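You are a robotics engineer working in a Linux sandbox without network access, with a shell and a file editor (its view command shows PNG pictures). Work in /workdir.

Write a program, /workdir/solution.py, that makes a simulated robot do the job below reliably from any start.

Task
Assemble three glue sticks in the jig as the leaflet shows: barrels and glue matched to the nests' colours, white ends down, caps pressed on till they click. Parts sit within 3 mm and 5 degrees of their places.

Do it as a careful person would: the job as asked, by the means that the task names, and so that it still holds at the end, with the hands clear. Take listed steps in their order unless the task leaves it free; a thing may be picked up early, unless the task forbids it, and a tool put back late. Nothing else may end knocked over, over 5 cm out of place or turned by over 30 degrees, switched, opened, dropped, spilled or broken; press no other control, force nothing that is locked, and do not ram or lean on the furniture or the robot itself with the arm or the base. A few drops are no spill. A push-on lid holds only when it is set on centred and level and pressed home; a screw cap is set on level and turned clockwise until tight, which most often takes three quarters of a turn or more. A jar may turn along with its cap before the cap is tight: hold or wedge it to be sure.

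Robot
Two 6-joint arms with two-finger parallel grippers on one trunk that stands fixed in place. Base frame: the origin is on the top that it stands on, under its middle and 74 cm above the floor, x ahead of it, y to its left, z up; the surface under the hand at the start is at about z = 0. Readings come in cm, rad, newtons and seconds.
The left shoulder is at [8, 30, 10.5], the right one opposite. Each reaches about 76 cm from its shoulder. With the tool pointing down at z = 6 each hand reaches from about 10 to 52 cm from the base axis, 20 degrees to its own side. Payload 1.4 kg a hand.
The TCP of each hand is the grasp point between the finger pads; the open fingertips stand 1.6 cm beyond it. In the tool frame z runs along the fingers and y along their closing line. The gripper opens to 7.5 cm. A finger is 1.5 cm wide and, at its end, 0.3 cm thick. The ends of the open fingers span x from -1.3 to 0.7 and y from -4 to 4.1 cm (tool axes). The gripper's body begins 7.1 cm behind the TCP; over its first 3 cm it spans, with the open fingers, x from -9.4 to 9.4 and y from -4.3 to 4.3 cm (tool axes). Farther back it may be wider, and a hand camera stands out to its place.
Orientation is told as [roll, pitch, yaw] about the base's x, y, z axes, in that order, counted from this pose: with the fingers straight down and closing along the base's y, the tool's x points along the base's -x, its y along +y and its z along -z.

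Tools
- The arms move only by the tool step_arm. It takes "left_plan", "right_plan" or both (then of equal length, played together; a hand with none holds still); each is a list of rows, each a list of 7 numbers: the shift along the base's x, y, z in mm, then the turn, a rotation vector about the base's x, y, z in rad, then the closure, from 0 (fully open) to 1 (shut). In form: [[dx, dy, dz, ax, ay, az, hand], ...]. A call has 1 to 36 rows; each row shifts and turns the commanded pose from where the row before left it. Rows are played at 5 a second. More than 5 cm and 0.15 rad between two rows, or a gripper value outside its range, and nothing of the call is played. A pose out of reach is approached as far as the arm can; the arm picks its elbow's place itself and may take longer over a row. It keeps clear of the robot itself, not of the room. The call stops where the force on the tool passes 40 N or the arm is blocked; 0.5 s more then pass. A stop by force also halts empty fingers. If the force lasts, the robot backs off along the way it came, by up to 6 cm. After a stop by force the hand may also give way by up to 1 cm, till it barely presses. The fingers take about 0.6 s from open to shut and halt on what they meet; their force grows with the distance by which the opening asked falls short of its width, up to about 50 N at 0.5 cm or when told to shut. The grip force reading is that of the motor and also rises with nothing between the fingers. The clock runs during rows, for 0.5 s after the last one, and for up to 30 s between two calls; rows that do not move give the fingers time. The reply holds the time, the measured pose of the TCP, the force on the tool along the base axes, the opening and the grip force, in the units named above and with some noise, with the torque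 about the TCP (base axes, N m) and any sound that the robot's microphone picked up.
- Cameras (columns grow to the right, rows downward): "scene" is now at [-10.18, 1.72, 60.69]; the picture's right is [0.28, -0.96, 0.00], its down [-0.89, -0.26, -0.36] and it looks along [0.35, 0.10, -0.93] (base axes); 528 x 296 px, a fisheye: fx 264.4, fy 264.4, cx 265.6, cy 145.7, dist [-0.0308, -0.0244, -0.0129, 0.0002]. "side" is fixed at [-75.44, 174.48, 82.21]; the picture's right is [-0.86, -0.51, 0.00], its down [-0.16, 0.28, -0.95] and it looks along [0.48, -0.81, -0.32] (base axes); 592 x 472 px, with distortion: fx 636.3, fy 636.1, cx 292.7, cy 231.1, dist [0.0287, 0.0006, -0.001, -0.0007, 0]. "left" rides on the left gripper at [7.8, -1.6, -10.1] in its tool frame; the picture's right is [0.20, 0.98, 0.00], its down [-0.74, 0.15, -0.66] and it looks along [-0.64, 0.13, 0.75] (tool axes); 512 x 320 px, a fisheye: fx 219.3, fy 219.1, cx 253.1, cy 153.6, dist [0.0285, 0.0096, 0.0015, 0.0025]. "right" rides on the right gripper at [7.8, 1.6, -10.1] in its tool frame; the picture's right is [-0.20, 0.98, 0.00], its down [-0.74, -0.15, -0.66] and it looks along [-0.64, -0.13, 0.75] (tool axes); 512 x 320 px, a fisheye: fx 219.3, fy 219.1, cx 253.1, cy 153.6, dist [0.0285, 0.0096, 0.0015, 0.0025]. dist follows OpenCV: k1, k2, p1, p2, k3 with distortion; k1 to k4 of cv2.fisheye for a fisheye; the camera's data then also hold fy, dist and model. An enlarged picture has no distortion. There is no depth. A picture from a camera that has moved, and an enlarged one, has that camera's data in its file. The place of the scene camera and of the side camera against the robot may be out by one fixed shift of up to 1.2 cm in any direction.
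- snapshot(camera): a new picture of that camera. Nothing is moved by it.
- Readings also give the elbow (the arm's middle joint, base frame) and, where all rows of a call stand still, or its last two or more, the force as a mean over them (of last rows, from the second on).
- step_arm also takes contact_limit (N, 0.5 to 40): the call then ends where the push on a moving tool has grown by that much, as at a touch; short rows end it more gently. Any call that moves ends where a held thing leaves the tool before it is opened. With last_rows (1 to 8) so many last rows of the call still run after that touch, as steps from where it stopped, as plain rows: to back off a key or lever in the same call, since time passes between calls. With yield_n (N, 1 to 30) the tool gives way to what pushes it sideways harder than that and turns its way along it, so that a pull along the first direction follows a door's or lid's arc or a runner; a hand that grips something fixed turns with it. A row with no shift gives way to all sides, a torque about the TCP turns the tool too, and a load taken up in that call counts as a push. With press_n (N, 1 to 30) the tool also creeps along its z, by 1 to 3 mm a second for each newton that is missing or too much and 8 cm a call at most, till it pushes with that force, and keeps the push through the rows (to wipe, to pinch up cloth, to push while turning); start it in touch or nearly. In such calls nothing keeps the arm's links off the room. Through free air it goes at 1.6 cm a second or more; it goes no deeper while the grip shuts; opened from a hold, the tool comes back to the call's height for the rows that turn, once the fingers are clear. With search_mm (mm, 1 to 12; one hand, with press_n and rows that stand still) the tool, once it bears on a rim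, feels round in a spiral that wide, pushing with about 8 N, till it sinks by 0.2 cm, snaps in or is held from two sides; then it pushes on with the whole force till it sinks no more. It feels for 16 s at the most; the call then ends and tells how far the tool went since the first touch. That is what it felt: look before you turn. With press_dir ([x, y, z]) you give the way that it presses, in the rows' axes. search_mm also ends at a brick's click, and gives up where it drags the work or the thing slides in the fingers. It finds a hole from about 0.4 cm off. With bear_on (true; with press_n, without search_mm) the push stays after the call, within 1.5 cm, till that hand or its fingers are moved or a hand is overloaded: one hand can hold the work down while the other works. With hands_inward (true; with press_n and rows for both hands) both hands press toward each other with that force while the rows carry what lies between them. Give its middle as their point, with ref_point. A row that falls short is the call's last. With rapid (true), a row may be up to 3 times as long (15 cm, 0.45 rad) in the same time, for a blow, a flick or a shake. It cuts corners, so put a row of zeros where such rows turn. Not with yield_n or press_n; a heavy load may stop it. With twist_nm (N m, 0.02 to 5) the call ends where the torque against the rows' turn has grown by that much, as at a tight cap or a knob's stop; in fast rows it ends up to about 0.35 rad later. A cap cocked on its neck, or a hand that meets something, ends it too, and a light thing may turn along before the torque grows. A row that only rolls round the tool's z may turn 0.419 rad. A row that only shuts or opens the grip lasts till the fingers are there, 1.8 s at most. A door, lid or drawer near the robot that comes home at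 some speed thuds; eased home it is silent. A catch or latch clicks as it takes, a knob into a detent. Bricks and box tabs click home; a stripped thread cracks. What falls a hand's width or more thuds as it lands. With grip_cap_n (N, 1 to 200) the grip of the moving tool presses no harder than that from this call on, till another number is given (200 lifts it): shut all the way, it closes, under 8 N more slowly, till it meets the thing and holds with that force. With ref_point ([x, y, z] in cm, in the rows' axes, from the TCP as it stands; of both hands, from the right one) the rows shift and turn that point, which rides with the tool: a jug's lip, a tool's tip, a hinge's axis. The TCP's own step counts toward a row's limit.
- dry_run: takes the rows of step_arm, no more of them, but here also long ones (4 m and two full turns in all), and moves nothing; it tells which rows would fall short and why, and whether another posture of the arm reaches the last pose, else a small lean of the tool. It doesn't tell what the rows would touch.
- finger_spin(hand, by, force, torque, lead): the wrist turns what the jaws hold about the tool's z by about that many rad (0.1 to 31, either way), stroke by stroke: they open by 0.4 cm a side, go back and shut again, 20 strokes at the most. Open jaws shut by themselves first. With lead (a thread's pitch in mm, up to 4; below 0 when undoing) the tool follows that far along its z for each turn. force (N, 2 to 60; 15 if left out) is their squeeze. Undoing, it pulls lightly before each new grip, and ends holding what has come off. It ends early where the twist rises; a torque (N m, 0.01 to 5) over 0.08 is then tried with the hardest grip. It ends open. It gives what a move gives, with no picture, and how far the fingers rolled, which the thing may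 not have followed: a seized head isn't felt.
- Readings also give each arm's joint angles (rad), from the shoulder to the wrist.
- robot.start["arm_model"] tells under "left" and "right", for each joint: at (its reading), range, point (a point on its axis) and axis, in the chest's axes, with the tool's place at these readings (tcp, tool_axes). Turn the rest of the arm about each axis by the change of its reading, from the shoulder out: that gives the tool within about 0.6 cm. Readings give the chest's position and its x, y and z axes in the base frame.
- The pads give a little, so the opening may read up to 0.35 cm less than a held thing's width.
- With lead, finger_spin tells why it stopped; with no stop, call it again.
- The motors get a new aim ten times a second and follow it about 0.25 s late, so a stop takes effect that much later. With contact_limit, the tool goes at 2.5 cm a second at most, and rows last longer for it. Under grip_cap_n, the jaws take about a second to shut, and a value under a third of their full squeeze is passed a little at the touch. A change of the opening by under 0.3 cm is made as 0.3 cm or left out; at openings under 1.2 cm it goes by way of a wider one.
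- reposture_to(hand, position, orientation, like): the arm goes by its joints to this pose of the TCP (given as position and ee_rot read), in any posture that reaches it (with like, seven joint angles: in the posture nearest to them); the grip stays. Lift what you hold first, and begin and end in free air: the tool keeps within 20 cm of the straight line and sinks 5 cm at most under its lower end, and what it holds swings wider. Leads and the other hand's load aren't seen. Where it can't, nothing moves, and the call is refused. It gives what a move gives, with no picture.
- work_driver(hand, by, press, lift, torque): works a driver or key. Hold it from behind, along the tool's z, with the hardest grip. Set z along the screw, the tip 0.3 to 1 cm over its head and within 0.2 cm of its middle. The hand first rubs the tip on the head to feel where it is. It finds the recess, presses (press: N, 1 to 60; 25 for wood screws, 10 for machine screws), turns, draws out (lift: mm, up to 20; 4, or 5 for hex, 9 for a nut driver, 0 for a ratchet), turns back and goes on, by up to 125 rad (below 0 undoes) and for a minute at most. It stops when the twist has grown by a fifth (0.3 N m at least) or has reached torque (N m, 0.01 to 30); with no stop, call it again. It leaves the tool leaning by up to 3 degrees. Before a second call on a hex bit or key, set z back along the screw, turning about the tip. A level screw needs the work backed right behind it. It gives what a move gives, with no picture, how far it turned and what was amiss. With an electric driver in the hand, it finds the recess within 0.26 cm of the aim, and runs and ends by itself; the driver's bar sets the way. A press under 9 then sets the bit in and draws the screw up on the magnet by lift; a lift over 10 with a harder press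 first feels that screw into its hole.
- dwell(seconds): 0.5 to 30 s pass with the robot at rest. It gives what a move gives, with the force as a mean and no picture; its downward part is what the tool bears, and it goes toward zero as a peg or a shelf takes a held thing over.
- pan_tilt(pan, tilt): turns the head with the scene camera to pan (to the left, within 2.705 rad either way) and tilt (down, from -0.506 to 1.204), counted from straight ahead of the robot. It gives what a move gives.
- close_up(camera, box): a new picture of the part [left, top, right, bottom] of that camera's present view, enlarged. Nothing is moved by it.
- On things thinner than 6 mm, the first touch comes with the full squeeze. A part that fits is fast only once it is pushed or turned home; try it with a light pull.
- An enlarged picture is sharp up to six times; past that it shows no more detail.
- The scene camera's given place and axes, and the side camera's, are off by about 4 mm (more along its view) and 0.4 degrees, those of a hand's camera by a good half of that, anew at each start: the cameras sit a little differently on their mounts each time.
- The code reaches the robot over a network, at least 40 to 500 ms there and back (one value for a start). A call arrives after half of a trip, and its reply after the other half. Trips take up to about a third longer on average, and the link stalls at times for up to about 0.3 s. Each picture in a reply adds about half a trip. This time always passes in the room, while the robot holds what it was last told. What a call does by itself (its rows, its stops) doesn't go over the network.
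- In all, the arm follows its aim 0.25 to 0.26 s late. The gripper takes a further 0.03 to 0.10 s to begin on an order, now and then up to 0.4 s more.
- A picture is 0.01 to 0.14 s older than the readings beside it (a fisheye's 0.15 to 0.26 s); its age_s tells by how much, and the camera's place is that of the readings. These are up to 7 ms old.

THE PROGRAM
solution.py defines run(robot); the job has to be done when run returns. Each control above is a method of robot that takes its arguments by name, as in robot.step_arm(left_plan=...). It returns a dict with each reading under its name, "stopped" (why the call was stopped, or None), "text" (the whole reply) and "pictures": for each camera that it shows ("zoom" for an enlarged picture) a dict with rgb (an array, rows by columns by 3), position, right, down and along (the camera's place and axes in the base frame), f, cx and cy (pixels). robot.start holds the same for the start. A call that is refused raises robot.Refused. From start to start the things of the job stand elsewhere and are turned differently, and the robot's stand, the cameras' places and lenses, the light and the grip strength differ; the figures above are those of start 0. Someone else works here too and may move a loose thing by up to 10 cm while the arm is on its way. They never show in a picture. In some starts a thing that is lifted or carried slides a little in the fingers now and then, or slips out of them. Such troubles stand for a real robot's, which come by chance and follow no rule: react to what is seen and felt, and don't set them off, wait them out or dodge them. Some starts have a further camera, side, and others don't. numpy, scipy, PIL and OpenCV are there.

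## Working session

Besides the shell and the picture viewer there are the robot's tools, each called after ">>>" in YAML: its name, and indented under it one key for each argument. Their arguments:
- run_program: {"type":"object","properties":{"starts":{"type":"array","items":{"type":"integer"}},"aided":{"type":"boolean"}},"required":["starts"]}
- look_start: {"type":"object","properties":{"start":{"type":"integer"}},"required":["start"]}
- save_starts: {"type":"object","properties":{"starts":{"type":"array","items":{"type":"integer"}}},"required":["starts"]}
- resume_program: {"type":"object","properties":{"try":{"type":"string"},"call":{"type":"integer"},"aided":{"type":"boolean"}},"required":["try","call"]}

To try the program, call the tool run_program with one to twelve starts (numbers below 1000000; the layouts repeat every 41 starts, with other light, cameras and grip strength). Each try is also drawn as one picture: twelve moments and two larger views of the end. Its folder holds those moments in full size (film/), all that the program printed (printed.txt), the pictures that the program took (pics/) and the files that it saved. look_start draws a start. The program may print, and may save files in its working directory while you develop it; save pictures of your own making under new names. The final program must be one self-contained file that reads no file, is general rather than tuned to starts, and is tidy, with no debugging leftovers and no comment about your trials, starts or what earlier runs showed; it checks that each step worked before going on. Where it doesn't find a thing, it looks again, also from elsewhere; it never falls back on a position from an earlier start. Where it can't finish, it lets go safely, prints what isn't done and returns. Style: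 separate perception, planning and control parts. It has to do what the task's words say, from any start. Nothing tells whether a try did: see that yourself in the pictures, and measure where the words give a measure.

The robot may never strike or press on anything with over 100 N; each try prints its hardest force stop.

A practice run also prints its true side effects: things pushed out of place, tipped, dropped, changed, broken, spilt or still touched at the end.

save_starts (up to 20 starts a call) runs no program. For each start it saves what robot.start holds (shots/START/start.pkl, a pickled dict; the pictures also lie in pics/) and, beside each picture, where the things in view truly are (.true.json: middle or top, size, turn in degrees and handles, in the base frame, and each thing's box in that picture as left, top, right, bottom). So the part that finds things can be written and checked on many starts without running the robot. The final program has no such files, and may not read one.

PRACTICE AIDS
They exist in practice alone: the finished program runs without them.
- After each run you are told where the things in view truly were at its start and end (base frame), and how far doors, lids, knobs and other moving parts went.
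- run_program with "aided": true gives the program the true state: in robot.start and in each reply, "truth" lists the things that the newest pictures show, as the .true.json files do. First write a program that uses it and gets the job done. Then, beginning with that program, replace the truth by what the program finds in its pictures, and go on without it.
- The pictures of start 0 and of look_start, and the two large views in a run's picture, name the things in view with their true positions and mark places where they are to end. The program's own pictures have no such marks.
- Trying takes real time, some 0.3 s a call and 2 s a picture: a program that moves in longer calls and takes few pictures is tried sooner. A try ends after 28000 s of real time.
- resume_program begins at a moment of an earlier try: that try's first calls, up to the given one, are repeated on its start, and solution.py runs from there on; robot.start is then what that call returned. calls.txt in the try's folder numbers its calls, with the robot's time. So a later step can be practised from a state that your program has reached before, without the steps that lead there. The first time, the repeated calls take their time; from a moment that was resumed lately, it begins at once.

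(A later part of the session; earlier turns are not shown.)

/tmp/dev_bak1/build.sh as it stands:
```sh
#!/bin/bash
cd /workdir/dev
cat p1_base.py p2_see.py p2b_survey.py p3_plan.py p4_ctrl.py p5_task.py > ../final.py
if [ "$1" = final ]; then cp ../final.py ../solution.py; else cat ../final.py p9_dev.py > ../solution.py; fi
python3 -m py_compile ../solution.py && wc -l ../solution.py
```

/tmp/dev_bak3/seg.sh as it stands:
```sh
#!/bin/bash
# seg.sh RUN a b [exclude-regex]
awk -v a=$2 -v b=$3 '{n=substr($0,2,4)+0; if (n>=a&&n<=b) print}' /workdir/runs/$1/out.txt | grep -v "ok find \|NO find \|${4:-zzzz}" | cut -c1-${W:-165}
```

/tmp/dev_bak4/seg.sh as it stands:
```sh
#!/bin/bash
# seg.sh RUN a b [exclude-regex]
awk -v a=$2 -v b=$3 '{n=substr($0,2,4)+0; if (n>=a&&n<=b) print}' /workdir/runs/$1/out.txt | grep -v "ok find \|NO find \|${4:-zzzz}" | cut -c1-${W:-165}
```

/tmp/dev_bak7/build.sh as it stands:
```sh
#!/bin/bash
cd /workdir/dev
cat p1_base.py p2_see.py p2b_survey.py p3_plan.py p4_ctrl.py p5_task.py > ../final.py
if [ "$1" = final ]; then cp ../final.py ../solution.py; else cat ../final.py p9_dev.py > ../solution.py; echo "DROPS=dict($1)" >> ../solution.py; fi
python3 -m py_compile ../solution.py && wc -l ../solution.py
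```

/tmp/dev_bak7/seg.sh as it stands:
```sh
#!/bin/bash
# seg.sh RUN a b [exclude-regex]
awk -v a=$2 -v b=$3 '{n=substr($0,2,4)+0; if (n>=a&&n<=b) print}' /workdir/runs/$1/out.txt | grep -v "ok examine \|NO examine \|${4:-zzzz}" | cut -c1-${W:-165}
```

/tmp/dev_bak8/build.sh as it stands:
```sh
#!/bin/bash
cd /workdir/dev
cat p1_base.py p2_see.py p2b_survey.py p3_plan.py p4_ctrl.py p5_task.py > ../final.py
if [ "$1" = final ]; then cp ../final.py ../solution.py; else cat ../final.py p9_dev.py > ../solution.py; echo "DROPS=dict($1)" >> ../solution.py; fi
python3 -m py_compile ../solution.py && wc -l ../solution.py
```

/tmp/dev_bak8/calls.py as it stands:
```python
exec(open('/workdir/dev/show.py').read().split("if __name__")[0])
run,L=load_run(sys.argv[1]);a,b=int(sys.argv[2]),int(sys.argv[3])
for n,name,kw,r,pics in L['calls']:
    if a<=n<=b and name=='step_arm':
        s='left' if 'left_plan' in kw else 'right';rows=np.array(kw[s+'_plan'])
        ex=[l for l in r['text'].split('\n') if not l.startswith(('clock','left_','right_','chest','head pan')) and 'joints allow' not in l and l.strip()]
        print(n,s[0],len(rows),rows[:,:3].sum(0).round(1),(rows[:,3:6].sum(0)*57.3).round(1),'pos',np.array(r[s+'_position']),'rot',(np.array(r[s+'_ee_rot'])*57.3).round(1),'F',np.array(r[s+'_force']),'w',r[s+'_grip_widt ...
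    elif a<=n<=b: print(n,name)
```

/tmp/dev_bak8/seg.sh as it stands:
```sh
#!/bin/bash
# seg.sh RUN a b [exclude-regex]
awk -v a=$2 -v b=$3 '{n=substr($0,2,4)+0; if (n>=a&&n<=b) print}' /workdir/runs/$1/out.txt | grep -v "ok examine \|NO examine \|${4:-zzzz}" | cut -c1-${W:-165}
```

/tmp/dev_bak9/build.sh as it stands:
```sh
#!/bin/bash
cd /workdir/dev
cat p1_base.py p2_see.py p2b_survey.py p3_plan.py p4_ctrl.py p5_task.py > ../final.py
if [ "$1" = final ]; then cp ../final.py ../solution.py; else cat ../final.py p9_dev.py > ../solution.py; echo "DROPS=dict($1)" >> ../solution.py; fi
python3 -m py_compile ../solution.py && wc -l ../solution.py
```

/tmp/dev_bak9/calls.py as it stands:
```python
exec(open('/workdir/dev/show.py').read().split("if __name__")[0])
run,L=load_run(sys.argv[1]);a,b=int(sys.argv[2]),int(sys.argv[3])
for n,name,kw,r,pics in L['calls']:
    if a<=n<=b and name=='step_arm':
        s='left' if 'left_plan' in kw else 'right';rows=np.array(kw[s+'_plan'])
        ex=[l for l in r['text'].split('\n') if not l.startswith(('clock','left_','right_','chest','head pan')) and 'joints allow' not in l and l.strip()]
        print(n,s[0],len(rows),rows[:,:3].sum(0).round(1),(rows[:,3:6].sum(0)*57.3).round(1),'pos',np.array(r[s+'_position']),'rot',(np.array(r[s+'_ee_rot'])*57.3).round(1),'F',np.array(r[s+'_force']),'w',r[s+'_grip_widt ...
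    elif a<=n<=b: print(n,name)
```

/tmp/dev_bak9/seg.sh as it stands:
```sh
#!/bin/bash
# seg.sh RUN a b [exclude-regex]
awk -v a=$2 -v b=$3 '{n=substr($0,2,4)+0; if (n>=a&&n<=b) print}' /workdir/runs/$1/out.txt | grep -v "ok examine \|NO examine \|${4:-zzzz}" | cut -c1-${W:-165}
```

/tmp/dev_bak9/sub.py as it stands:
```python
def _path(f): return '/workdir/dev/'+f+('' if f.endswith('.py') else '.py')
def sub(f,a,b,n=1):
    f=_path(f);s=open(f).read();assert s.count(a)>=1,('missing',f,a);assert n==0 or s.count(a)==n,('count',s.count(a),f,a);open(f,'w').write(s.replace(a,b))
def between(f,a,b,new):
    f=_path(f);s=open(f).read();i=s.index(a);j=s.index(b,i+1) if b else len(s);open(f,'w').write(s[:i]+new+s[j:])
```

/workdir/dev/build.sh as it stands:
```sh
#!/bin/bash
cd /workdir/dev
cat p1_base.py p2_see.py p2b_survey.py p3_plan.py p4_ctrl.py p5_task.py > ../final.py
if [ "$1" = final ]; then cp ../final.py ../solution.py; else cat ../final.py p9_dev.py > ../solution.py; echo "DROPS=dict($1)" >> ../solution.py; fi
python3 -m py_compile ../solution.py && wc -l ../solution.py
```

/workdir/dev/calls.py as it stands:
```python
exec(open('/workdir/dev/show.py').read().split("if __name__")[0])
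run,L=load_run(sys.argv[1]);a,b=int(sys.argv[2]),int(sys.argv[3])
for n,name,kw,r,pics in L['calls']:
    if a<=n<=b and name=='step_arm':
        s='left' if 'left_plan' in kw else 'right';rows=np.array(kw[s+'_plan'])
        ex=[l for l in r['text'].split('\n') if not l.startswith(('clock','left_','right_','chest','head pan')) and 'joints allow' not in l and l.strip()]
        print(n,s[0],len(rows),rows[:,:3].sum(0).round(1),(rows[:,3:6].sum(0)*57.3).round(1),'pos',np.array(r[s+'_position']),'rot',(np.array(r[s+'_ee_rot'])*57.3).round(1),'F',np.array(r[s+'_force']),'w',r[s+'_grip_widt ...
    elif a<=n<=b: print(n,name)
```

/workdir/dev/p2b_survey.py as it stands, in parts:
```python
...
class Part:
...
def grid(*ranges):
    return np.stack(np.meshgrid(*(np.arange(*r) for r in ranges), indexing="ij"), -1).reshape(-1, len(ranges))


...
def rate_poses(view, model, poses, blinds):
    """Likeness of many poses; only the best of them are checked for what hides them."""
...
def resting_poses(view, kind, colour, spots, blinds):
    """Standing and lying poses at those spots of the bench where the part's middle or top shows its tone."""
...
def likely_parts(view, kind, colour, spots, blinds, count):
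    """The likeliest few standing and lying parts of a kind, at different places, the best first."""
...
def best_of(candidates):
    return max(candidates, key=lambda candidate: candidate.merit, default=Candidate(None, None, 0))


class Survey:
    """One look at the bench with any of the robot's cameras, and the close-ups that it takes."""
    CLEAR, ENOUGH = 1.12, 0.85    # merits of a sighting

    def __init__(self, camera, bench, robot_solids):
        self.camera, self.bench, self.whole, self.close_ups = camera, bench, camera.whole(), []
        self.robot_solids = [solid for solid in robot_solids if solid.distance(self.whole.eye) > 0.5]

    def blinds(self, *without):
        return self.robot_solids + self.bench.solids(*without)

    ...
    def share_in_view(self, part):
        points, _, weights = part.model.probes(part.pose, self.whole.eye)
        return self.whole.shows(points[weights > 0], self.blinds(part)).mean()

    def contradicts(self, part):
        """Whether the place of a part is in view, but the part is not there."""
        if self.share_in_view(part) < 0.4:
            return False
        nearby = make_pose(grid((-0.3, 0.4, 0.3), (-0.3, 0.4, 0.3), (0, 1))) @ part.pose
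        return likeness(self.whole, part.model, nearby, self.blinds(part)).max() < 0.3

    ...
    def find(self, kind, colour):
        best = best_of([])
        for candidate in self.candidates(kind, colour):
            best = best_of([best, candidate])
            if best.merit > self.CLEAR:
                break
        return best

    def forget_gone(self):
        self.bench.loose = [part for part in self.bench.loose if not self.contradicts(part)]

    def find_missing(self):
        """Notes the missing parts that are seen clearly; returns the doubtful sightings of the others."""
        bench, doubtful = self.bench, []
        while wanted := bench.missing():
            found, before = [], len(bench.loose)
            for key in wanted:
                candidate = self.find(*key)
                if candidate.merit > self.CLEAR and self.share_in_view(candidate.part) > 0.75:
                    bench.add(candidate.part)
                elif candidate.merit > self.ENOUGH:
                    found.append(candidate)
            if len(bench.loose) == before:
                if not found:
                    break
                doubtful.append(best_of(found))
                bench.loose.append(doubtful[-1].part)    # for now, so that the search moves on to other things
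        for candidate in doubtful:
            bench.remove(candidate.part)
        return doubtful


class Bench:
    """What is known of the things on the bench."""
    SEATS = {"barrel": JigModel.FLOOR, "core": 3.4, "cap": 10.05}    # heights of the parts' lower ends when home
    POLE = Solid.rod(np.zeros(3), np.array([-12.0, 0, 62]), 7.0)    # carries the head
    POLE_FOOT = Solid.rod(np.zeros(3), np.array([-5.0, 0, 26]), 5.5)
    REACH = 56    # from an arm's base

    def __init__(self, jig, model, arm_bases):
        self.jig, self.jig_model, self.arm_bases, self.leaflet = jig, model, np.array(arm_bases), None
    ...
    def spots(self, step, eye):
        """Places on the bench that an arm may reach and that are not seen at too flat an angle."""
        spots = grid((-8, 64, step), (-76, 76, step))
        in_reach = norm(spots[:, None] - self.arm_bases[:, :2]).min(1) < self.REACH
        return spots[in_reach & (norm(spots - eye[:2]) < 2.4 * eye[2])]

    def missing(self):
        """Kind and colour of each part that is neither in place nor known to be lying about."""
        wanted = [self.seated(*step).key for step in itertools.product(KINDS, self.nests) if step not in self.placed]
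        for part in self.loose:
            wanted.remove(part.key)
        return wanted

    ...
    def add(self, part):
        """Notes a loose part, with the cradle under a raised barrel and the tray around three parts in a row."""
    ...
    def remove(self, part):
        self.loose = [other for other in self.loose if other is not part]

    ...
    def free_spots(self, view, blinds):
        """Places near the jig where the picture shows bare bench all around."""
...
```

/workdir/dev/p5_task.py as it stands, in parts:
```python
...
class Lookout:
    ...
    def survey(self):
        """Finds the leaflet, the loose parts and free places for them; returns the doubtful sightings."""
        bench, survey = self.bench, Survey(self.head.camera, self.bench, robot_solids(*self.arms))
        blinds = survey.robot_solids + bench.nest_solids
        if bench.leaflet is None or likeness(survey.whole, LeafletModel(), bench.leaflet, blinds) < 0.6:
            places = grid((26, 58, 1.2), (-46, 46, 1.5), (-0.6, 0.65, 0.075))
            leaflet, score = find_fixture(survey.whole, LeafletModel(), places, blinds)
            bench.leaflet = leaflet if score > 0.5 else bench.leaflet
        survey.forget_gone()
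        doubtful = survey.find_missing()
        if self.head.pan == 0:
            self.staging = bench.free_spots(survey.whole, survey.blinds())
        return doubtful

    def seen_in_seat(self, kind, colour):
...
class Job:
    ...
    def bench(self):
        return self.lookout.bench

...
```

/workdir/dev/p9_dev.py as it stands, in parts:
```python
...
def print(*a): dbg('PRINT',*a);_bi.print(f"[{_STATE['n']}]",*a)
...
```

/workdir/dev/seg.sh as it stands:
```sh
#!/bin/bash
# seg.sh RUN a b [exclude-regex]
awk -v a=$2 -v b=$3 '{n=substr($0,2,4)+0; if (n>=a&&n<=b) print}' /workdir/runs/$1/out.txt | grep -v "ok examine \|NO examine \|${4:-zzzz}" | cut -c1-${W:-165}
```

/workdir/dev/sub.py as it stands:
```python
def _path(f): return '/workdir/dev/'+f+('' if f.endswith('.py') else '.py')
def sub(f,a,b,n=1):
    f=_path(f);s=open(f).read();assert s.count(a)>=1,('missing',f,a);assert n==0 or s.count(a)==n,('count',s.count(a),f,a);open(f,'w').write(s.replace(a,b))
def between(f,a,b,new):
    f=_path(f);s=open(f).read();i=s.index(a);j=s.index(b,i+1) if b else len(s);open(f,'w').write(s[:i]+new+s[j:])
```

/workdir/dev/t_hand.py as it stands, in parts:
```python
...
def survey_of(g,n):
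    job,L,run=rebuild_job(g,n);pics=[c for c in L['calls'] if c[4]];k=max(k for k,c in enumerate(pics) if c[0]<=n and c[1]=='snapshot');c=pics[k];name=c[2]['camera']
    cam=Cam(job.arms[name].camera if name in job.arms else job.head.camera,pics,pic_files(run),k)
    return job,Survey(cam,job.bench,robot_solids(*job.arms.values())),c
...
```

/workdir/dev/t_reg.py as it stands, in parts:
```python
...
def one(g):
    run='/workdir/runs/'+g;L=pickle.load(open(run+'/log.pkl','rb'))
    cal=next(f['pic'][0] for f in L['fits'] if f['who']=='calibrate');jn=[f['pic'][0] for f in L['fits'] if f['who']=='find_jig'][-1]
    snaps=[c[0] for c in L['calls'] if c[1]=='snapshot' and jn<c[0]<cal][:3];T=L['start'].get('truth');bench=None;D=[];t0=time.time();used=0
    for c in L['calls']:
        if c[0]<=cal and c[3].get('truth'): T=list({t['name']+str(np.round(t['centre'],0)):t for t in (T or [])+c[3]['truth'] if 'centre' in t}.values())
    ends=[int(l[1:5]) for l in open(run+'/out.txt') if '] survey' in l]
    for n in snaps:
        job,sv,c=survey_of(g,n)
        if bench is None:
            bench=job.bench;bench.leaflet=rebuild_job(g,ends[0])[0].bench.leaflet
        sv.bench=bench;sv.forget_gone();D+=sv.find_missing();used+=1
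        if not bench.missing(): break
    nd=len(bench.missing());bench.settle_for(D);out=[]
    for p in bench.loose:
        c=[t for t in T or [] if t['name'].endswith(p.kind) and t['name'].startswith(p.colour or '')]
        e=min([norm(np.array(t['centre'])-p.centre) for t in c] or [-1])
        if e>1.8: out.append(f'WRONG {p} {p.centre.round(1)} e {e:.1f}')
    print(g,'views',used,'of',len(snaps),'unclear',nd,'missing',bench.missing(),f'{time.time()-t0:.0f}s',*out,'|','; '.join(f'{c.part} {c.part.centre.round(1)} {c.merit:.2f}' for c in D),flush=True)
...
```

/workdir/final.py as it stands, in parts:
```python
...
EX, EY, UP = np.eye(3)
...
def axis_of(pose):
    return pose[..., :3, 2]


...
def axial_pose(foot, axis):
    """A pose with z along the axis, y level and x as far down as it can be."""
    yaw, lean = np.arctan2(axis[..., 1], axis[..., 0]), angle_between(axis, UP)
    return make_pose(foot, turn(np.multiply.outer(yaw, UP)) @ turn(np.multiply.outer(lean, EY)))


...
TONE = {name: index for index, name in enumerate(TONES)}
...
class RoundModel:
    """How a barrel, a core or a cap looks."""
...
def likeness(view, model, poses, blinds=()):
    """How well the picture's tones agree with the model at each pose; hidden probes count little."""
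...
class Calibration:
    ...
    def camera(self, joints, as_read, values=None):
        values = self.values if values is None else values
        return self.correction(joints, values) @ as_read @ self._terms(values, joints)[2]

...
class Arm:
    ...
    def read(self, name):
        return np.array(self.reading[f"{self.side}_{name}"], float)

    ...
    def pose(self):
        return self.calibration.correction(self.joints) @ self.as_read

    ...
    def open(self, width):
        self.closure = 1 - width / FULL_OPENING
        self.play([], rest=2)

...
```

```bash
cd /workdir; pkill -f t_reg.py; python3 - <<'E'
exec(open('/workdir/dev/sub.py').read())
between('p2b_survey.py','    def find_missing(self):','class Bench:','''    def note_missing(self):
        """Finds the missing parts and notes them, the clearest first; returns their sightings."""
        noted, found = [], []
        while wanted := self.bench.missing():
            before, found = len(noted), []
            for key in wanted:
                found.append(self.find(*key))
                if found[-1].merit > self.CLEAR:
                    noted.append(found[-1])
                    self.bench.add(noted[-1].part)
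            if len(noted) == before:
                if best_of(found).merit <= self.ENOUGH:
                    break
                noted.append(best_of(found))
                self.bench.add(noted[-1].part)
        return noted

    def find_missing(self):
        """Notes the missing parts that are seen well; returns the faint and the partly hidden sightings."""
        doubtful = [seen for seen in self.note_missing() if seen.merit < self.FAIR or self.share_in_view(seen.part) < 0.75]
        for seen in doubtful:
            self.bench.remove(seen.part)
        return doubtful


''')
sub('p2b_survey.py','        noted, found = [], []\n','        noted = []\n')
sub('p2b_survey.py','CLEAR, ENOUGH = 1.12, 0.85 ','CLEAR, FAIR, ENOUGH = 1.12, 0.97, 0.85 ')
sub('p2b_survey.py','grid((-0.3, 0.4, 0.3), (-0.3, 0.4, 0.3), (0, 1))','grid((-0.6, 0.7, 0.3), (-0.6, 0.7, 0.3), (0, 1))')
sub('p5_task.py','''        survey.forget_gone()
        doubtful = survey.find_missing()
        if self.head.pan == 0:
            self.staging = bench.free_spots(survey.whole, survey.blinds())
        return doubtful
''','''        if self.head.pan != 0:
            return survey.find_missing()
        survey.forget_gone()
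        doubtful = survey.find_missing()
        self.staging = bench.free_spots(survey.whole, survey.blinds())
        return doubtful
''')
sub('t_reg.py','sv.bench=bench;sv.forget_gone();','sv.bench=bench;')
E
grep -n "def survey" -A18 dev/p5_task.py
(timeout 560 python3 dev/t_reg.py '030_start16*' '030_start157' 030_start206 > /tmp/r1.txt 2>&1 &) ; timeout 560 python3 dev/t_reg.py '027_*' > /tmp/r2.txt 2>&1; cat /tmp/r1.txt /tmp/r2.txt | cut -c1-300
```

```text
34:    def survey(self):
35-        """Finds the leaflet, the loose parts and free places for them; returns the doubtful sightings."""
36-        bench, survey = self.bench, Survey(self.head.camera, self.bench, robot_solids(*self.arms))
37-        blinds = survey.robot_solids + bench.nest_solids
38-        if bench.leaflet is None or likeness(survey.whole, LeafletModel(), bench.leaflet, blinds) < 0.6:
39-            places = grid((26, 58, 1.2), (-46, 46, 1.5), (-0.6, 0.65, 0.075))
40-            leaflet, score = find_fixture(survey.whole, LeafletModel(), places, blinds)
41-            bench.leaflet = leaflet if score > 0.5 else bench.leaflet
42-        if self.head.pan != 0:
43-            return survey.find_missing()
44-        survey.forget_gone()
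45-        doubtful = survey.find_missing()
46-        self.staging = bench.free_spots(survey.whole, survey.blinds())
47-        return doubtful
48-
49-    def seen_in_seat(self, kind, colour):
50-        camera = self.head.camera
51-        view = camera.close_up(camera.whole().pose, [self.bench.nests[colour] + 7 * UP], 7)
52-        return self.bench.seen_in_seat(view, kind, colour, robot_solids(*self.arms))
Traceback (most recent call last):
  File "/workdir/dev/t_reg.py", line 26, in <module>
    if os.path.exists(run+'/log.pkl'): one(os.path.basename(run))
                                       ~~~^^^^^^^^^^^^^^^^^^^^^^^
  File "/workdir/dev/t_reg.py", line 13, in one
    job,sv,c=survey_of(g,n)
             ~~~~~~~~~^^^^^
  File "<string>", line 46, in survey_of
  File "<string>", line 27, in __init__
  File "<string>", line 26, in <lambda>
IndexError: list index out of range
```

```bash
cd /workdir; ls runs/027_* -d | head -3; for d in runs/027_start1* runs/030_start16* runs/030_start157; do echo $d $(ls $d | tr '\n' ' ') $(ls $d/pics 2>/dev/null | wc -l); done | head -18; df -h /workdir | tail -1; cat /tmp/r2.txt; pgrep -af t_reg
```

```text
runs/027_start140
runs/027_start141
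runs/027_start142
runs/027_start140 calls.txt film film.png log.pkl out.txt printed.txt solution.py 0
runs/027_start141 calls.txt film film.png log.pkl out.txt printed.txt solution.py 0
runs/027_start142 calls.txt film film.png log.pkl out.txt printed.txt solution.py 0
runs/027_start143 calls.txt film film.png log.pkl out.txt printed.txt solution.py 0
runs/027_start144 calls.txt film film.png log.pkl out.txt printed.txt solution.py 0
runs/027_start145 calls.txt film film.png log.pkl out.txt printed.txt solution.py 0
runs/027_start146 calls.txt film film.png log.pkl out.txt pics printed.txt solution.py 250
runs/027_start147 calls.txt film film.png log.pkl out.txt pics printed.txt solution.py 274
runs/027_start148 calls.txt film film.png log.pkl out.txt pics printed.txt solution.py 230
runs/027_start149 calls.txt film film.png log.pkl out.txt pics printed.txt solution.py 212
runs/027_start150 calls.txt film film.png log.pkl out.txt pics printed.txt solution.py 212
runs/027_start151 calls.txt film film.png log.pkl out.txt pics printed.txt solution.py 216
runs/030_start162 calls.txt film film.png log.pkl out.txt pics printed.txt solution.py 244
runs/030_start165 calls.txt film film.png log.pkl out.txt pics printed.txt solution.py 1438
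runs/030_start157 calls.txt film film.png log.pkl out.txt pics printed.txt solution.py 284
/dev/vda        252G  5.4G   76G   7% /
Traceback (most recent call last):
  File "/workdir/dev/t_reg.py", line 26, in <module>
    if os.path.exists(run+'/log.pkl'): one(os.path.basename(run))
                                       ~~~^^^^^^^^^^^^^^^^^^^^^^^
  File "/workdir/dev/t_reg.py", line 13, in one
    job,sv,c=survey_of(g,n)
             ~~~~~~~~~^^^^^
  File "<string>", line 46, in survey_of
  File "<string>", line 27, in __init__
  File "<string>", line 26, in <lambda>
IndexError: list index out of range
4935 timeout 560 python3 dev/t_reg.py 030_start16* 030_start157 030_start206
```

```bash
cd /workdir; sed -i "s#if os.path.exists(run+'/log.pkl'): one#if os.path.exists(run+'/log.pkl') and os.path.exists(run+'/pics'): one#" dev/t_reg.py; timeout 540 python3 dev/t_reg.py '027_*' '028_*' > /tmp/r2.txt 2>&1; cat /tmp/r1.txt /tmp/r2.txt | cut -c1-300
```

```text
030_start162 views 3 of 3 unclear 3 missing [] 99s | blue core [ 17.2 -41.1   4.7] 1.43; yellow core [ 19.3 -46.7   4.7] 1.31; purple core [ 21.4 -52.3   4.6] 1.32
030_start165 views 3 of 3 unclear 2 missing [] 104s | yellow core [ 10.5 -46.8   4.6] 1.19; blue core [ 12.9 -41.3   4.6] 1.21; yellow core [ 12.3 -48.4   2.5] 0.92
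030_start157 views 3 of 3 unclear 2 missing [] 75s | yellow core [ 20.1 -45.8   4.8] 1.01; purple core [ 23.6 -50.8   4.7] 1.28
030_start206 views 3 of 3 unclear 1 missing [] 68s | yellow core [ 11.9 -46.7   4.6] 1.22; blue core [ 14.2 -41.1   4.7] 1.19
027_start146 views 1 of 1 unclear 0 missing [] 35s | 
027_start147 views 1 of 1 unclear 0 missing [] 27s | 
027_start148 views 1 of 1 unclear 0 missing [] 40s | 
027_start149 views 1 of 1 unclear 0 missing [] 38s | 
027_start150 views 1 of 1 unclear 0 missing [] 31s | 
027_start151 views 1 of 1 unclear 0 missing [] 30s | 
028_start152 views 2 of 2 unclear 2 missing [('barrel', 'yellow')] 89s | yellow core [ 11.5 -49.2   4.7] 1.36; purple core [  9.4 -54.9   4.7] 1.25; blue core [ 13.6 -43.6   4.7] 1.38
028_start153 views 1 of 1 unclear 0 missing [] 45s | 
028_start154 views 1 of 1 unclear 0 missing [] 37s | 
028_start155 views 1 of 1 unclear 0 missing [] 56s | 
```

```bash
cd /workdir; pkill -f t_reg.py; dev/build.sh ""
```

```text
2276 ../solution.py
```

>>> run_program:
  starts: [165,152,157,247,288]
  aided: true

```text
start 165: the program ran to its end; ended at 688 s after 399 calls; force stops 0; side effects: none; picture: runs/031_start165/film.png
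truly, at the start (base frame, cm): yellow stick barrel middle [28.9, 2.5, 2.6], turned -90.0 degrees; yellow glue core middle [11.7, -46.8, 4.8], turned -113.0 degrees; purple stick barrel middle [28.9, 15.5, 2.6], turned -90.0 degrees; purple glue core middle [9.4, -52.3, 4.8], turned -113.0 degrees; blue stick barrel middle [28.9, 9.0, 2.6], turned -90.0 degrees; blue glue core middle [14.0, -41.3, 4.8], turned -113.0 degrees; jumbo stick cap middle [44.3, -44.0, 1.9], turned -116.0 degrees; jumbo stick cap middle [41.7, -49.5, 1.9], turned -116.0 degrees; jumbo stick cap middle [39.1, -54.9, 1.9], turned -116.0 degrees; glue core tray middle [11.7, -46.8, 0.6], turned -113.0 degrees; stick cap tray middle [41.7, -49.5, 0.6], turned -116.0 degrees
truly, at the end (base frame, cm): yellow stick barrel middle [28.0, -12.5, 6.4], turned -150.0 degrees; yellow glue core middle [28.0, -12.5, 7.8], turned 32.0 degrees; purple stick barrel middle [28.0, -20.1, 6.4], turned -145.0 degrees; purple glue core middle [28.0, -20.1, 7.8], turned 17.0 degrees; blue stick barrel middle [28.0, -27.5, 6.4], turned -150.0 degrees; blue glue core middle [28.0, -27.5, 7.8], turned -11.0 degrees; jumbo stick cap middle [28.0, -12.5, 11.5], turned -17.0 degrees; jumbo stick cap middle [28.0, -20.1, 11.5], turned -16.0 degrees; jumbo stick cap middle [28.0, -27.5, 11.5], turned -34.0 degrees
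[399] All three glue sticks are assembled.

start 152: the program ran to its end; ended at 993 s after 516 calls; force stops 0; side effects: none; picture: runs/031_start152/film.png
truly, at the start (base frame, cm): yellow stick barrel middle [28.9, 2.5, 2.6], turned -90.0 degrees; yellow glue core middle [11.0, -49.4, 4.8], turned -111.0 degrees; purple stick barrel middle [28.9, 15.5, 2.6], turned -90.0 degrees; purple glue core middle [8.9, -55.0, 4.8], turned -111.0 degrees; blue stick barrel middle [28.9, 9.0, 2.6], turned -90.0 degrees; blue glue core middle [13.2, -43.8, 4.8], turned -111.0 degrees; jumbo stick cap middle [34.1, -47.3, 1.9], turned -118.0 degrees; jumbo stick cap middle [31.2, -52.6, 1.9], turned -118.0 degrees; jumbo stick cap middle [28.4, -57.9, 1.9], turned -118.0 degrees; leaflet middle [48.8, -8.4, 13.3], turned -81.0 degrees; stick cap tray middle [31.2, -52.6, 0.6], turned -118.0 degrees; glue core tray middle [11.0, -49.4, 0.6], turned -111.0 degrees
truly, at the end (base frame, cm): yellow stick barrel middle [28.0, -12.5, 6.4], turned -150.0 degrees; yellow glue core middle [28.0, -12.5, 7.8], turned 3.0 degrees; purple stick barrel middle [28.0, -20.0, 6.4], turned -146.0 degrees; purple glue core middle [28.0, -20.0, 7.8], turned 20.0 degrees; blue stick barrel middle [27.9, -27.5, 6.4], turned -149.0 degrees; blue glue core middle [27.9, -27.5, 7.8], turned -12.0 degrees; jumbo stick cap middle [27.9, -27.5, 11.5], turned -39.0 degrees; jumbo stick cap middle [28.0, -20.0, 11.5], turned -28.0 degrees; jumbo stick cap middle [28.0, -12.5, 11.5], turned 2.0 degrees
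[174] Setback: the yellow barrel is not where it was
[516] All three glue sticks are assembled.

start 157: the program ran to its end; ended at 721 s after 469 calls; force stops 0; side effects: none; picture: runs/031_start157/film.png
truly, at the start (base frame, cm): yellow stick barrel middle [28.9, 2.5, 2.6], turned -90.0 degrees; yellow glue core middle [19.4, -45.9, 4.8], turned -55.0 degrees; purple stick barrel middle [28.9, 15.5, 2.6], turned -90.0 degrees; purple glue core middle [22.8, -50.8, 4.8], turned -55.0 degrees; blue stick barrel middle [28.9, 9.0, 2.6], turned -90.0 degrees; blue glue core middle [16.0, -40.9, 4.8], turned -55.0 degrees; jumbo stick cap middle [40.7, -43.7, 1.9], turned -102.0 degrees; jumbo stick cap middle [39.4, -49.6, 1.9], turned -102.0 degrees; jumbo stick cap middle [38.2, -55.4, 1.9], turned -102.0 degrees; glue core tray middle [19.4, -45.9, 0.6], turned -55.0 degrees; stick cap tray middle [39.4, -49.6, 0.6], turned -102.0 degrees
truly, at the end (base frame, cm): yellow stick barrel middle [27.9, -12.5, 6.4], turned -149.0 degrees; yellow glue core middle [28.0, -12.5, 7.8], turned 44.0 degrees; purple stick barrel middle [28.0, -20.0, 6.4], turned -150.0 degrees; purple glue core middle [28.0, -20.0, 7.8], turned 28.0 degrees; blue stick barrel middle [28.0, -27.5, 6.4], turned -153.0 degrees; blue glue core middle [28.0, -27.5, 7.8], turned 30.0 degrees; jumbo stick cap middle [28.0, -20.0, 11.5], turned -32.0 degrees; jumbo stick cap middle [28.0, -27.5, 11.5], turned -42.0 degrees; jumbo stick cap middle [27.9, -12.5, 11.5], turned -1.0 degrees
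[469] All three glue sticks are assembled.

start 247: the program ran to its end; ended at 749 s after 474 calls; force stops 0; side effects: none; picture: runs/031_start247/film.png
truly, at the start (base frame, cm): yellow stick barrel middle [28.9, 2.5, 2.6], turned -90.0 degrees; yellow glue core middle [11.7, -46.8, 4.8], turned -113.0 degrees; purple stick barrel middle [28.9, 15.5, 2.6], turned -90.0 degrees; purple glue core middle [9.4, -52.3, 4.8], turned -113.0 degrees; blue stick barrel middle [28.9, 9.0, 2.6], turned -90.0 degrees; blue glue core middle [14.0, -41.3, 4.8], turned -113.0 degrees; jumbo stick cap middle [44.3, -44.0, 1.9], turned -116.0 degrees; jumbo stick cap middle [41.7, -49.5, 1.9], turned -116.0 degrees; jumbo stick cap middle [39.1, -54.9, 1.9], turned -116.0 degrees; glue core tray middle [11.7, -46.8, 0.6], turned -113.0 degrees; stick cap tray middle [41.7, -49.5, 0.6], turned -116.0 degrees
truly, at the end (base frame, cm): yellow stick barrel middle [28.0, -12.5, 6.4], turned -149.0 degrees; yellow glue core middle [28.0, -12.5, 7.8], turned 32.0 degrees; purple stick barrel middle [28.0, -20.0, 6.4], turned -88.0 degrees; purple glue core middle [28.0, -20.0, 7.8], turned 26.0 degrees; blue stick barrel middle [28.0, -27.5, 6.4], turned -168.0 degrees; blue glue core middle [28.0, -27.5, 7.8], turned -11.0 degrees; jumbo stick cap middle [28.0, -12.5, 11.5], turned -16.0 degrees; jumbo stick cap middle [28.0, -20.0, 11.5], turned -15.0 degrees; jumbo stick cap middle [28.0, -27.5, 11.5], turned -44.0 degrees
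[131] Setback: the fingers do not get hold of the purple barrel
[474] All three glue sticks are assembled.

start 288: the program ran to its end; ended at 930 s after 495 calls; force stops 0; side effects: none; picture: runs/031_start288/film.png
truly, at the start (base frame, cm): yellow stick barrel middle [28.9, 2.5, 2.6], turned -90.0 degrees; yellow glue core middle [11.7, -46.8, 4.8], turned -113.0 degrees; purple stick barrel middle [28.9, 15.5, 2.6], turned -90.0 degrees; purple glue core middle [9.4, -52.3, 4.8], turned -113.0 degrees; blue stick barrel middle [28.9, 9.0, 2.6], turned -90.0 degrees; blue glue core middle [14.0, -41.3, 4.8], turned -113.0 degrees; jumbo stick cap middle [44.3, -44.0, 1.9], turned -116.0 degrees; jumbo stick cap middle [41.7, -49.5, 1.9], turned -116.0 degrees; jumbo stick cap middle [39.1, -54.9, 1.9], turned -116.0 degrees; glue core tray middle [11.7, -46.8, 0.6], turned -113.0 degrees; stick cap tray middle [41.7, -49.5, 0.6], turned -116.0 degrees
truly, at the end (base frame, cm): yellow stick barrel middle [28.0, -12.6, 6.4], turned -151.0 degrees; yellow glue core middle [28.0, -12.6, 7.8], turned 34.0 degrees; purple stick barrel middle [28.0, -20.0, 6.4], turned -159.0 degrees; purple glue core middle [28.0, -20.0, 7.8], turned 20.0 degrees; blue stick barrel middle [28.0, -27.4, 6.4], turned -158.0 degrees; blue glue core middle [28.0, -27.5, 7.8], turned -11.0 degrees; jumbo stick cap middle [28.0, -27.4, 11.5], turned -47.0 degrees; jumbo stick cap middle [28.0, -20.0, 11.5], turned -95.0 degrees; jumbo stick cap middle [28.0, -12.6, 11.5], turned -10.0 degrees
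[190] Setback: the yellow barrel has slipped out of the fingers
[495] All three glue sticks are assembled.
```

```bash
cd /workdir; grep -h "doubtful" runs/031_start*/out.txt | cut -c1-200 | head -20; echo; grep -n "yellow barrel\|barrel yellow" runs/031_start152/out.txt | grep -v "find_in\|examine\|survey" | cut -c1-200 | head -12; grep "survey" runs/031_start152/out.txt | cut -c1-330 | head -4; echo; W=190 dev/seg.sh 031_start247 116 150 'examine'
```

```text
[  12    11] doubtful yellow core [ 11.5 -49.2   4.8] 1.35; purple core [  9.9 -56.4   4.7] 1.28; blue core [ 13.6 -43.6   4.7] 1.38
[  25    72] doubtful yellow barrel [27.9  1.7  2. ] 0.92; blue core [ 30.5 -45.7   2.2] 0.88
[ 183   471] doubtful yellow barrel [29.2  2.7  2.6] 0.96
[  12    11] doubtful yellow core [ 20.1 -45.8   4.8] 1.12; purple core [ 23.5 -50.8   4.7] 1.31
[  10    11] doubtful yellow core [ 10.5 -46.8   4.6] 1.22; purple core [  9.2 -55.6   1.5] 1.16; blue core [ 12.9 -41.3   4.7] 1.28
[  25    52] doubtful yellow core [ 10.7 -45.3   5.3] 0.98
[  11    11] doubtful yellow core [ 12.1 -46.7   4.7] 1.37; purple core [  9.8 -52.5   4.5] 1.35; blue core [ 14.4 -41.2   4.7] 1.35
[  11    12] doubtful yellow core [ 11.8 -47.6   4.7] 1.34; purple core [  9.5 -53.3   4.6] 1.36; blue core [ 14.1 -42.    4.7] 1.34
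[  18    54] doubtful yellow core [ 11.3 -47.8   4.7] 1.27

38:[  25    72] doubtful yellow barrel [27.9  1.7  2. ] 0.92; blue core [ 30.5 -45.7   2.2] 0.88
119:[ 171   426] choose_transfer yellow barrel [27.86  1.71  1.96] left cost 1.3 stage (array([16.3 , 13.4 ,  1.65]), array([-0., -1.,  0.]), 0)
120:[ 174   462]   NO sight barrel yellow like 0.68 sup 0.39 n 90 d [ 0.29  1.18 -0.04] 1.9deg centre [28.19  2.84  2.08] tilt 105.5 true [28.9, 2.5, 2.6] 91
121:[ 174   462]   NO sight barrel yellow like 0.59 sup 0.29 n 66 d [-0.08 -0.08 -0.11] 4.2deg centre [27.73  2.    1.77] tilt 108.2 true [28.9, 2.5, 2.6] 91
122:[ 174   462]   NO sight barrel yellow like 0.53 sup 0.33 n 76 d [ 0.27 -0.54 -0.76] 7.3deg centre [28.07  1.84  2.5 ] tilt 121.4 true [28.9, 2.5, 2.6] 91
123:[ 174   462]   NO sight barrel yellow like 0.62 sup 0.37 n 84 d [ 0.39  1.19 -0.27] 2.6deg centre [28.25  2.76  3.15] tilt 91.0 true [28.9, 2.5, 2.6] 91
124:[ 174   462] take raised the yellow barrel is not where it was
125:[ 174   462] PRINT Setback: the yellow barrel is not where it was
126:[ 178   471]   NO seen_in_seat barrel yellow like 0.00 sup 0.06 n 13 d [-0.07 -0.01 -0.34] 0.2deg centre [ 28.28 -12.28   6.06] tilt 0.2 true [28.9, 2.5, 2.6] 91
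127:[ 178   471] check_seat barrel yellow
132:[ 183   471] doubtful yellow barrel [29.2  2.7  2.6] 0.96
139:[ 195   518] choose_transfer yellow barrel [28.95  2.42  2.46] left cost 1.6 stage (array([16.3 , 13.4 ,  1.65]), array([-0., -1.,  0.]), 0)
[  12    11] survey leaflet [40.15 -9.1   8.44] spots 28 purple barrel [29.3 15.8  2.4]; blue barrel [29.3  9.2  2.5]; cap [ 34.6 -47.2   1.8]; cap [ 31.8 -52.6   1.7]; cap [ 28.9 -57.9   1.7]
[  25    72] survey leaflet [40.15 -9.1   8.44] spots 28 purple barrel [29.3 15.8  2.4]; blue barrel [29.3  9.2  2.5]; cap [ 34.6 -47.2   1.8]; cap [ 31.8 -52.6   1.7]; cap [ 28.9 -57.9   1.7]; yellow core [ 11.2 -49.6   4.7]; purple core [  9.1 -55.2   4.7]
[  31   126] survey leaflet [40.15 -9.1   8.44] spots 28 purple barrel [29.3 15.8  2.4]; blue barrel [29.3  9.2  2.5]; cap [ 34.6 -47.2   1.8]; cap [ 31.8 -52.6   1.7]; cap [ 28.9 -57.9   1.7]; yellow core [ 11.2 -49.6   4.7]; purple core [  9.1 -55.2   4.7]
[  49   185] survey leaflet [40.15 -9.1   8.44] spots 28 purple barrel [29.3 15.8  2.4]; blue barrel [29.3  9.2  2.5]; cap [ 34.6 -47.2   1.8]; cap [ 31.8 -52.6   1.7]; cap [ 28.9 -57.9   1.7]; yellow core [ 11.2 -49.6   4.7]; purple core [  9.1 -55.2   4.7]; blue core [ 13.6 -43.6   4.7]; yellow barrel [27.9  1.7  2. ]

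[ 116   265] lower barrel insert short -0.04 off [-0.08 -0.07 -0.04] F [ 1.1 -1.5  0.9]
[ 119   267]   ok seen_in_seat barrel blue like 0.78 sup 0.93 n 128 d [-0.13  0.01  0.06] 0.6deg centre [ 27.79 -27.46   6.81] tilt 0.6 true [28.0, -27.5, 6.4] 0
[ 120   273] place barrel blue
[ 121   273] survey leaflet [ 42.62 -14.49   0.4 ] spots 41 yellow barrel [29.2  2.7  2.5]; purple barrel [29.1 15.7  2.6]; cap [ 39.4 -54.7   1.7]; cap [ 44.5 -43.8   1.7]; cap [ 42.  -49.2
[ 121   273] choose_transfer purple barrel [29.13 15.73  2.57] left cost 2.8 stage None
[ 124   280]   ok sight barrel purple like 0.80 sup 0.80 n 182 d [-0.36  0.24 -0.29] 0.8deg centre [28.77 15.94  2.21] tilt 91.4 true [28.9, 15.5, 2.6] 91
[ 125   282]     settle 1 calls, off mm [-1.17  0.14 -1.25] 0.3deg
[ 126   282]   ok sight barrel purple like 0.82 sup 0.79 n 181 d [-0.03  0.08 -0.04] 0.1deg centre [28.74 16.03  2.18] tilt 91.4 true [28.9, 15.5, 2.6] 91
[ 128   285]     settle 1 calls, off mm [ 0.25 -0.37  1.51] 0.8deg
[ 131   290] take raised the fingers do not get hold of the purple barrel
[ 131   290] PRINT Setback: the fingers do not get hold of the purple barrel
[ 136   296]   NO seen_in_seat barrel purple like 0.00 sup 0.10 n 20 d [-0.07  0.01 -0.48] 0.3deg centre [ 28.14 -19.76   5.92] tilt 0.3 true [28.9, 15.5, 2.6] 91
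[ 136   296] check_seat barrel purple
[ 138   296] survey leaflet [ 42.62 -14.49   0.4 ] spots 40 yellow barrel [29.2  2.7  2.5]; cap [ 39.4 -54.7   1.7]; cap [ 44.5 -43.8   1.7]; cap [ 42.  -49.2   1.7]; purple core [ 10.  -52.
[ 138   296] choose_transfer yellow barrel [29.18  2.73  2.53] left cost 3.8 stage None
[ 141   309]   ok sight barrel yellow like 1.00 sup 0.92 n 209 d [-0.46  0.28 -0.18] 0.6deg centre [28.72  2.97  2.31] tilt 91.1 true [28.9, 2.5, 2.6] 91
[ 142   310]     settle 1 calls, off mm [-0.27 -0.78  1.15] 0.3deg
[ 143   310]   ok sight barrel yellow like 1.00 sup 0.93 n 212 d [ 0.11 -0.05 -0.03] 0.2deg centre [28.82  2.93  2.3 ] tilt 91.0 true [28.9, 2.5, 2.6] 91
[ 146   314]     settle 2 calls, off mm [-0.06  0.15 -0.23] 0.4deg
[ 149   318]   ok find_in_fingers barrel yellow like 0.91 sup 0.81 n 101 d [-0.17 -0.1   0.22] 0.3deg centre [28.82  2.91  7.6 ] tilt 71.7 true [28.8, 2.5, 7.9] 72
[ 149   318] take left yellow barrel cost 3.8 w 3.13 gamma 65 in_tool [ 3.78 -0.1   2.05]
```

```bash
cd /workdir; python3 dev/calls.py 031_start247 126 133 | cut -c1-160; grep "purple barrel\|barrel purple" runs/031_start247/out.txt | grep -v "survey\|find_in" | sed -n 7,16p | cut -c1-190; python3 dev/multi.py 400 4 031_start152:7,8,174,181 031_start247:126,136,138,137
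```

```text
126 close_up
127 l 5 [ -0.7   2.3 -41.3] [-0.  19.1 -0.4] pos [28.32 15.27  3.32] rot [-3.  24.  -2.2] F [-1.4  0.6  0.2] w 5.04 
128 l 1 [  1.8  -1.  -10.1] [-0. -0. -0.] pos [28.52 15.13  2.46] rot [-2.9 24.3 -2.2] F [-1.   0.7  0. ] w 5.04 
129 l 5 [0. 0. 0.] [0. 0. 0.] pos [28.51 15.22  2.39] rot [-2.8 24.2 -2.2] F [ 0.6 -0.4  0.1] w 3.96 
130 l 2 [0. 0. 0.] [0. 0. 0.] pos [28.5  15.21  2.38] rot [-2.8 24.2 -2.2] F [0. 0. 0.] w 4.97 
131 l 5 [ 1.6 -1.9 53.7] [ -0.6 -20.    0.6] pos [28.73 15.    7.66] rot [-3.1  5.  -1.3] F [-2.3  0.4 -1.3] w 4.97 
132 l 1 [-2.3  1.4 -3.7] [0.4 1.7 0.3] pos [28.53 15.01  7.41] rot [-2.9  5.7 -1.4] F [-0.9  1.   0.1] w 4.97 
133 l 4 [-0.5  0.3 50. ] [0. 0. 0.] pos [28.45 15.15 11.94] rot [-2.6  6.3 -1.2] F [-1.2  0.5 -1.3] w 4.97 
[ 136   296]   NO seen_in_seat barrel purple like 0.00 sup 0.10 n 20 d [-0.07  0.01 -0.48] 0.3deg centre [ 28.14 -19.76   5.92] tilt 0.3 true [28.9, 15.5, 2.6] 91
[ 136   296] check_seat barrel purple
[ 138   296]   ok examine barrel purple like 0.89 sup 0.82 n 194 d [-0.28 -0.24  0.26] 0.6deg centre [29.22 15.77  2.45] tilt 90.6 true [28.9, 15.5, 2.6] 91
[ 180   351] choose_transfer purple barrel [29.22 15.77  2.45] right cost 1.9 stage (array([ 12.54, -11.46,   1.65]), array([0.71, 0.71, 0.  ]), 0)
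[ 183   388]   ok sight barrel purple like 0.77 sup 0.78 n 177 d [-0.21  0.37  0.74] 0.4deg centre [29.01 16.16  3.16] tilt 90.9 true [28.9, 15.5, 2.6] 91
[ 185   390]   ok sight barrel purple like 0.79 sup 0.80 n 182 d [ 0.05 -0.02  0.21] 0.0deg centre [29.06 16.15  3.38] tilt 90.9 true [28.9, 15.5, 2.6] 91
[ 191   397] take right purple barrel cost 1.9 w 3.15 gamma 115 in_tool [ 3.82 -0.08 -1.37]
[ 203   416] choose_transfer purple barrel [16.22 -7.78  1.65] right cost 2.1 stage None
[ 206   424]   ok sight barrel purple like 0.92 sup 0.84 n 168 d [-0.09  0.02  0.19] 0.8deg centre [16.1  -7.73  1.79] tilt 90.6 true [16.1, -8.3, 1.6] 91
[ 208   426]   ok sight barrel purple like 0.92 sup 0.86 n 173 d [-0.05  0.01 -0.  ] 0.1deg centre [16.05 -7.72  1.8 ] tilt 90.4 true [16.1, -8.3, 1.6] 91
```

View /workdir/view/m.png

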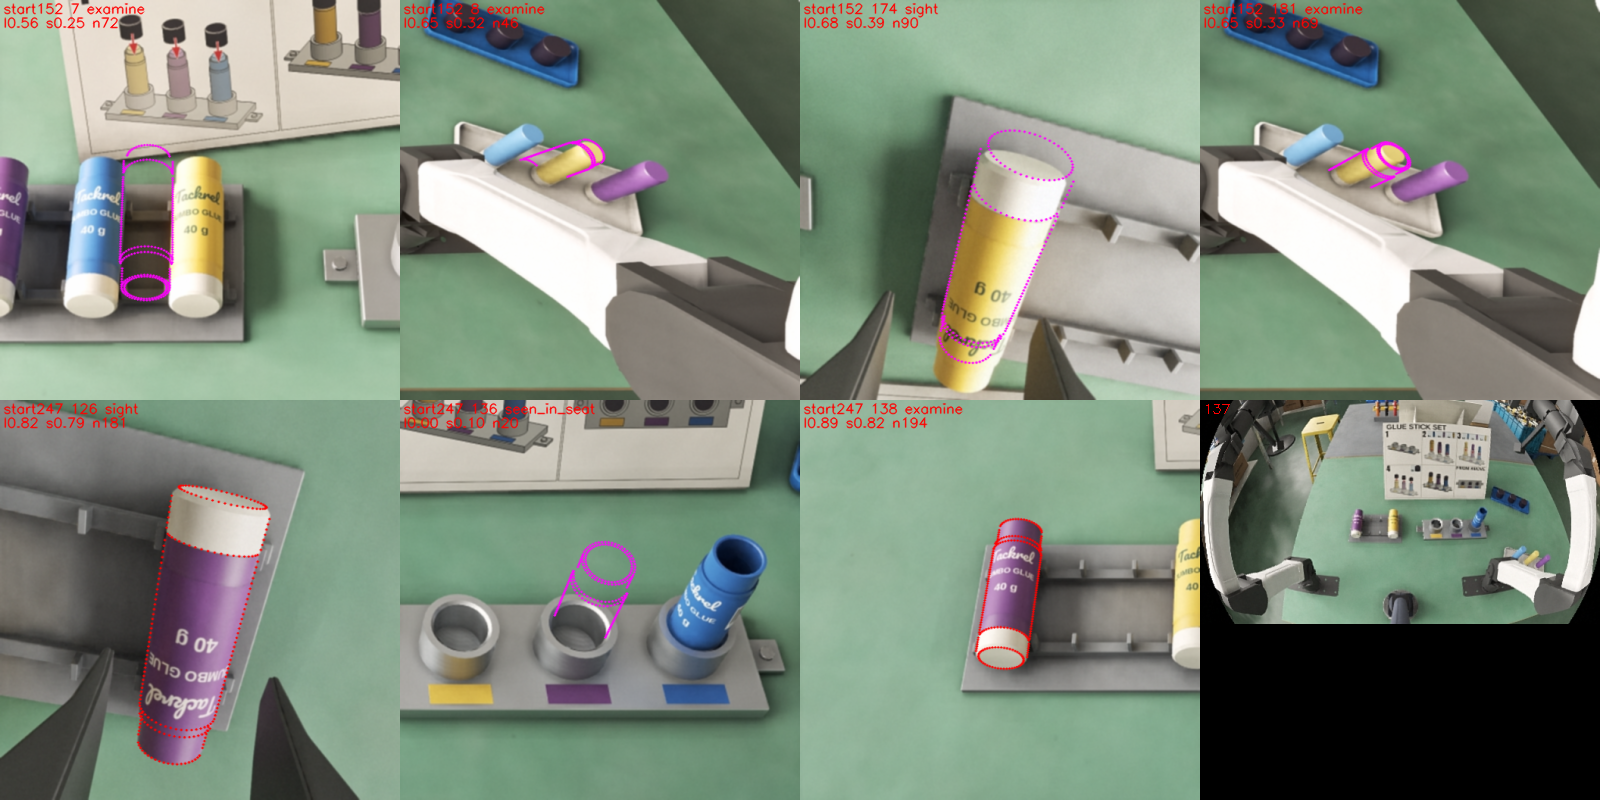

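```bash
cd /workdir; cat > /tmp/q.py <<'E'
src=open('/workdir/dev/t_hand.py').read().split("if __name__=='__main__'")[0];exec(src)
job,sv,c=survey_of('031_start152',6);v=sv.camera.z[0];print(v.pose[:3,3],sv.camera.gains)
im=v.image.astype('u1')[:,:,::-1];t=lambda n:cv2.cvtColor((v.tones[TONE[n]]*255).astype('u1'),cv2.COLOR_GRAY2BGR)
cv2.imwrite('/workdir/view/m.png',np.hstack([im,t('yellow'),t('pale')]))
P=resting_poses(v,'barrel','yellow',job.bench.spots(.5,v.eye),sv.blinds())[1];ps,sc=rate_poses(v,RoundModel('barrel','yellow'),P,sv.blinds())
for p in likely_parts(v,'barrel','yellow',job.bench.spots(.5,v.eye),sv.blinds(),4): print(p.centre,axis_of(p.pose),round(float(likeness(v,p.model,p.pose,sv.blinds())),2))
p=Part('barrel','yellow',axial_pose(np.array([29.3-5.2,2.7,2.5]),EX));print('true',likeness(v,p.model,p.pose),likeness(v,p.model,p.pose,sv.blinds()))
for x,y in ((255,330),(255,270),(195,300),(195,230),(255,385),(100,30)): print((x,y),v.image[y,x])
E
python3 /tmp/q.py
```

```text
[-7.95  0.01 61.84] [0.96 1.   1.05]
[31.    6.    2.25] [-1.  0.  0.] 0.7
[26.5   6.    2.25] [1. 0. 0.] 0.68
[32.    2.    2.25] [-1.  0.  0.] 0.63
[29.5  6.   5.5] [-0. -0. -1.] 0.61
[29.    2.    2.25] [1. 0. 0.] 0.54
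[25.   5.5  5.5] [0. 0. 1.] 0.54
[33.5  2.   5.5] [-0. -0. -1.] 0.53
[28.   2.   5.5] [0. 0. 1.] 0.48
true 0.4817253411533394 0.4817253411533394
(255, 330) [254.49 240.59 168.75]
(255, 270) [254.93 245.68 186.49]
(195, 300) [44.82 36.7  27.19]
(195, 230) [121.71 149.36 115.35]
(255, 385) [253.15 245.06 235.81]
(100, 30) [231.65 222.34 210.57]
```

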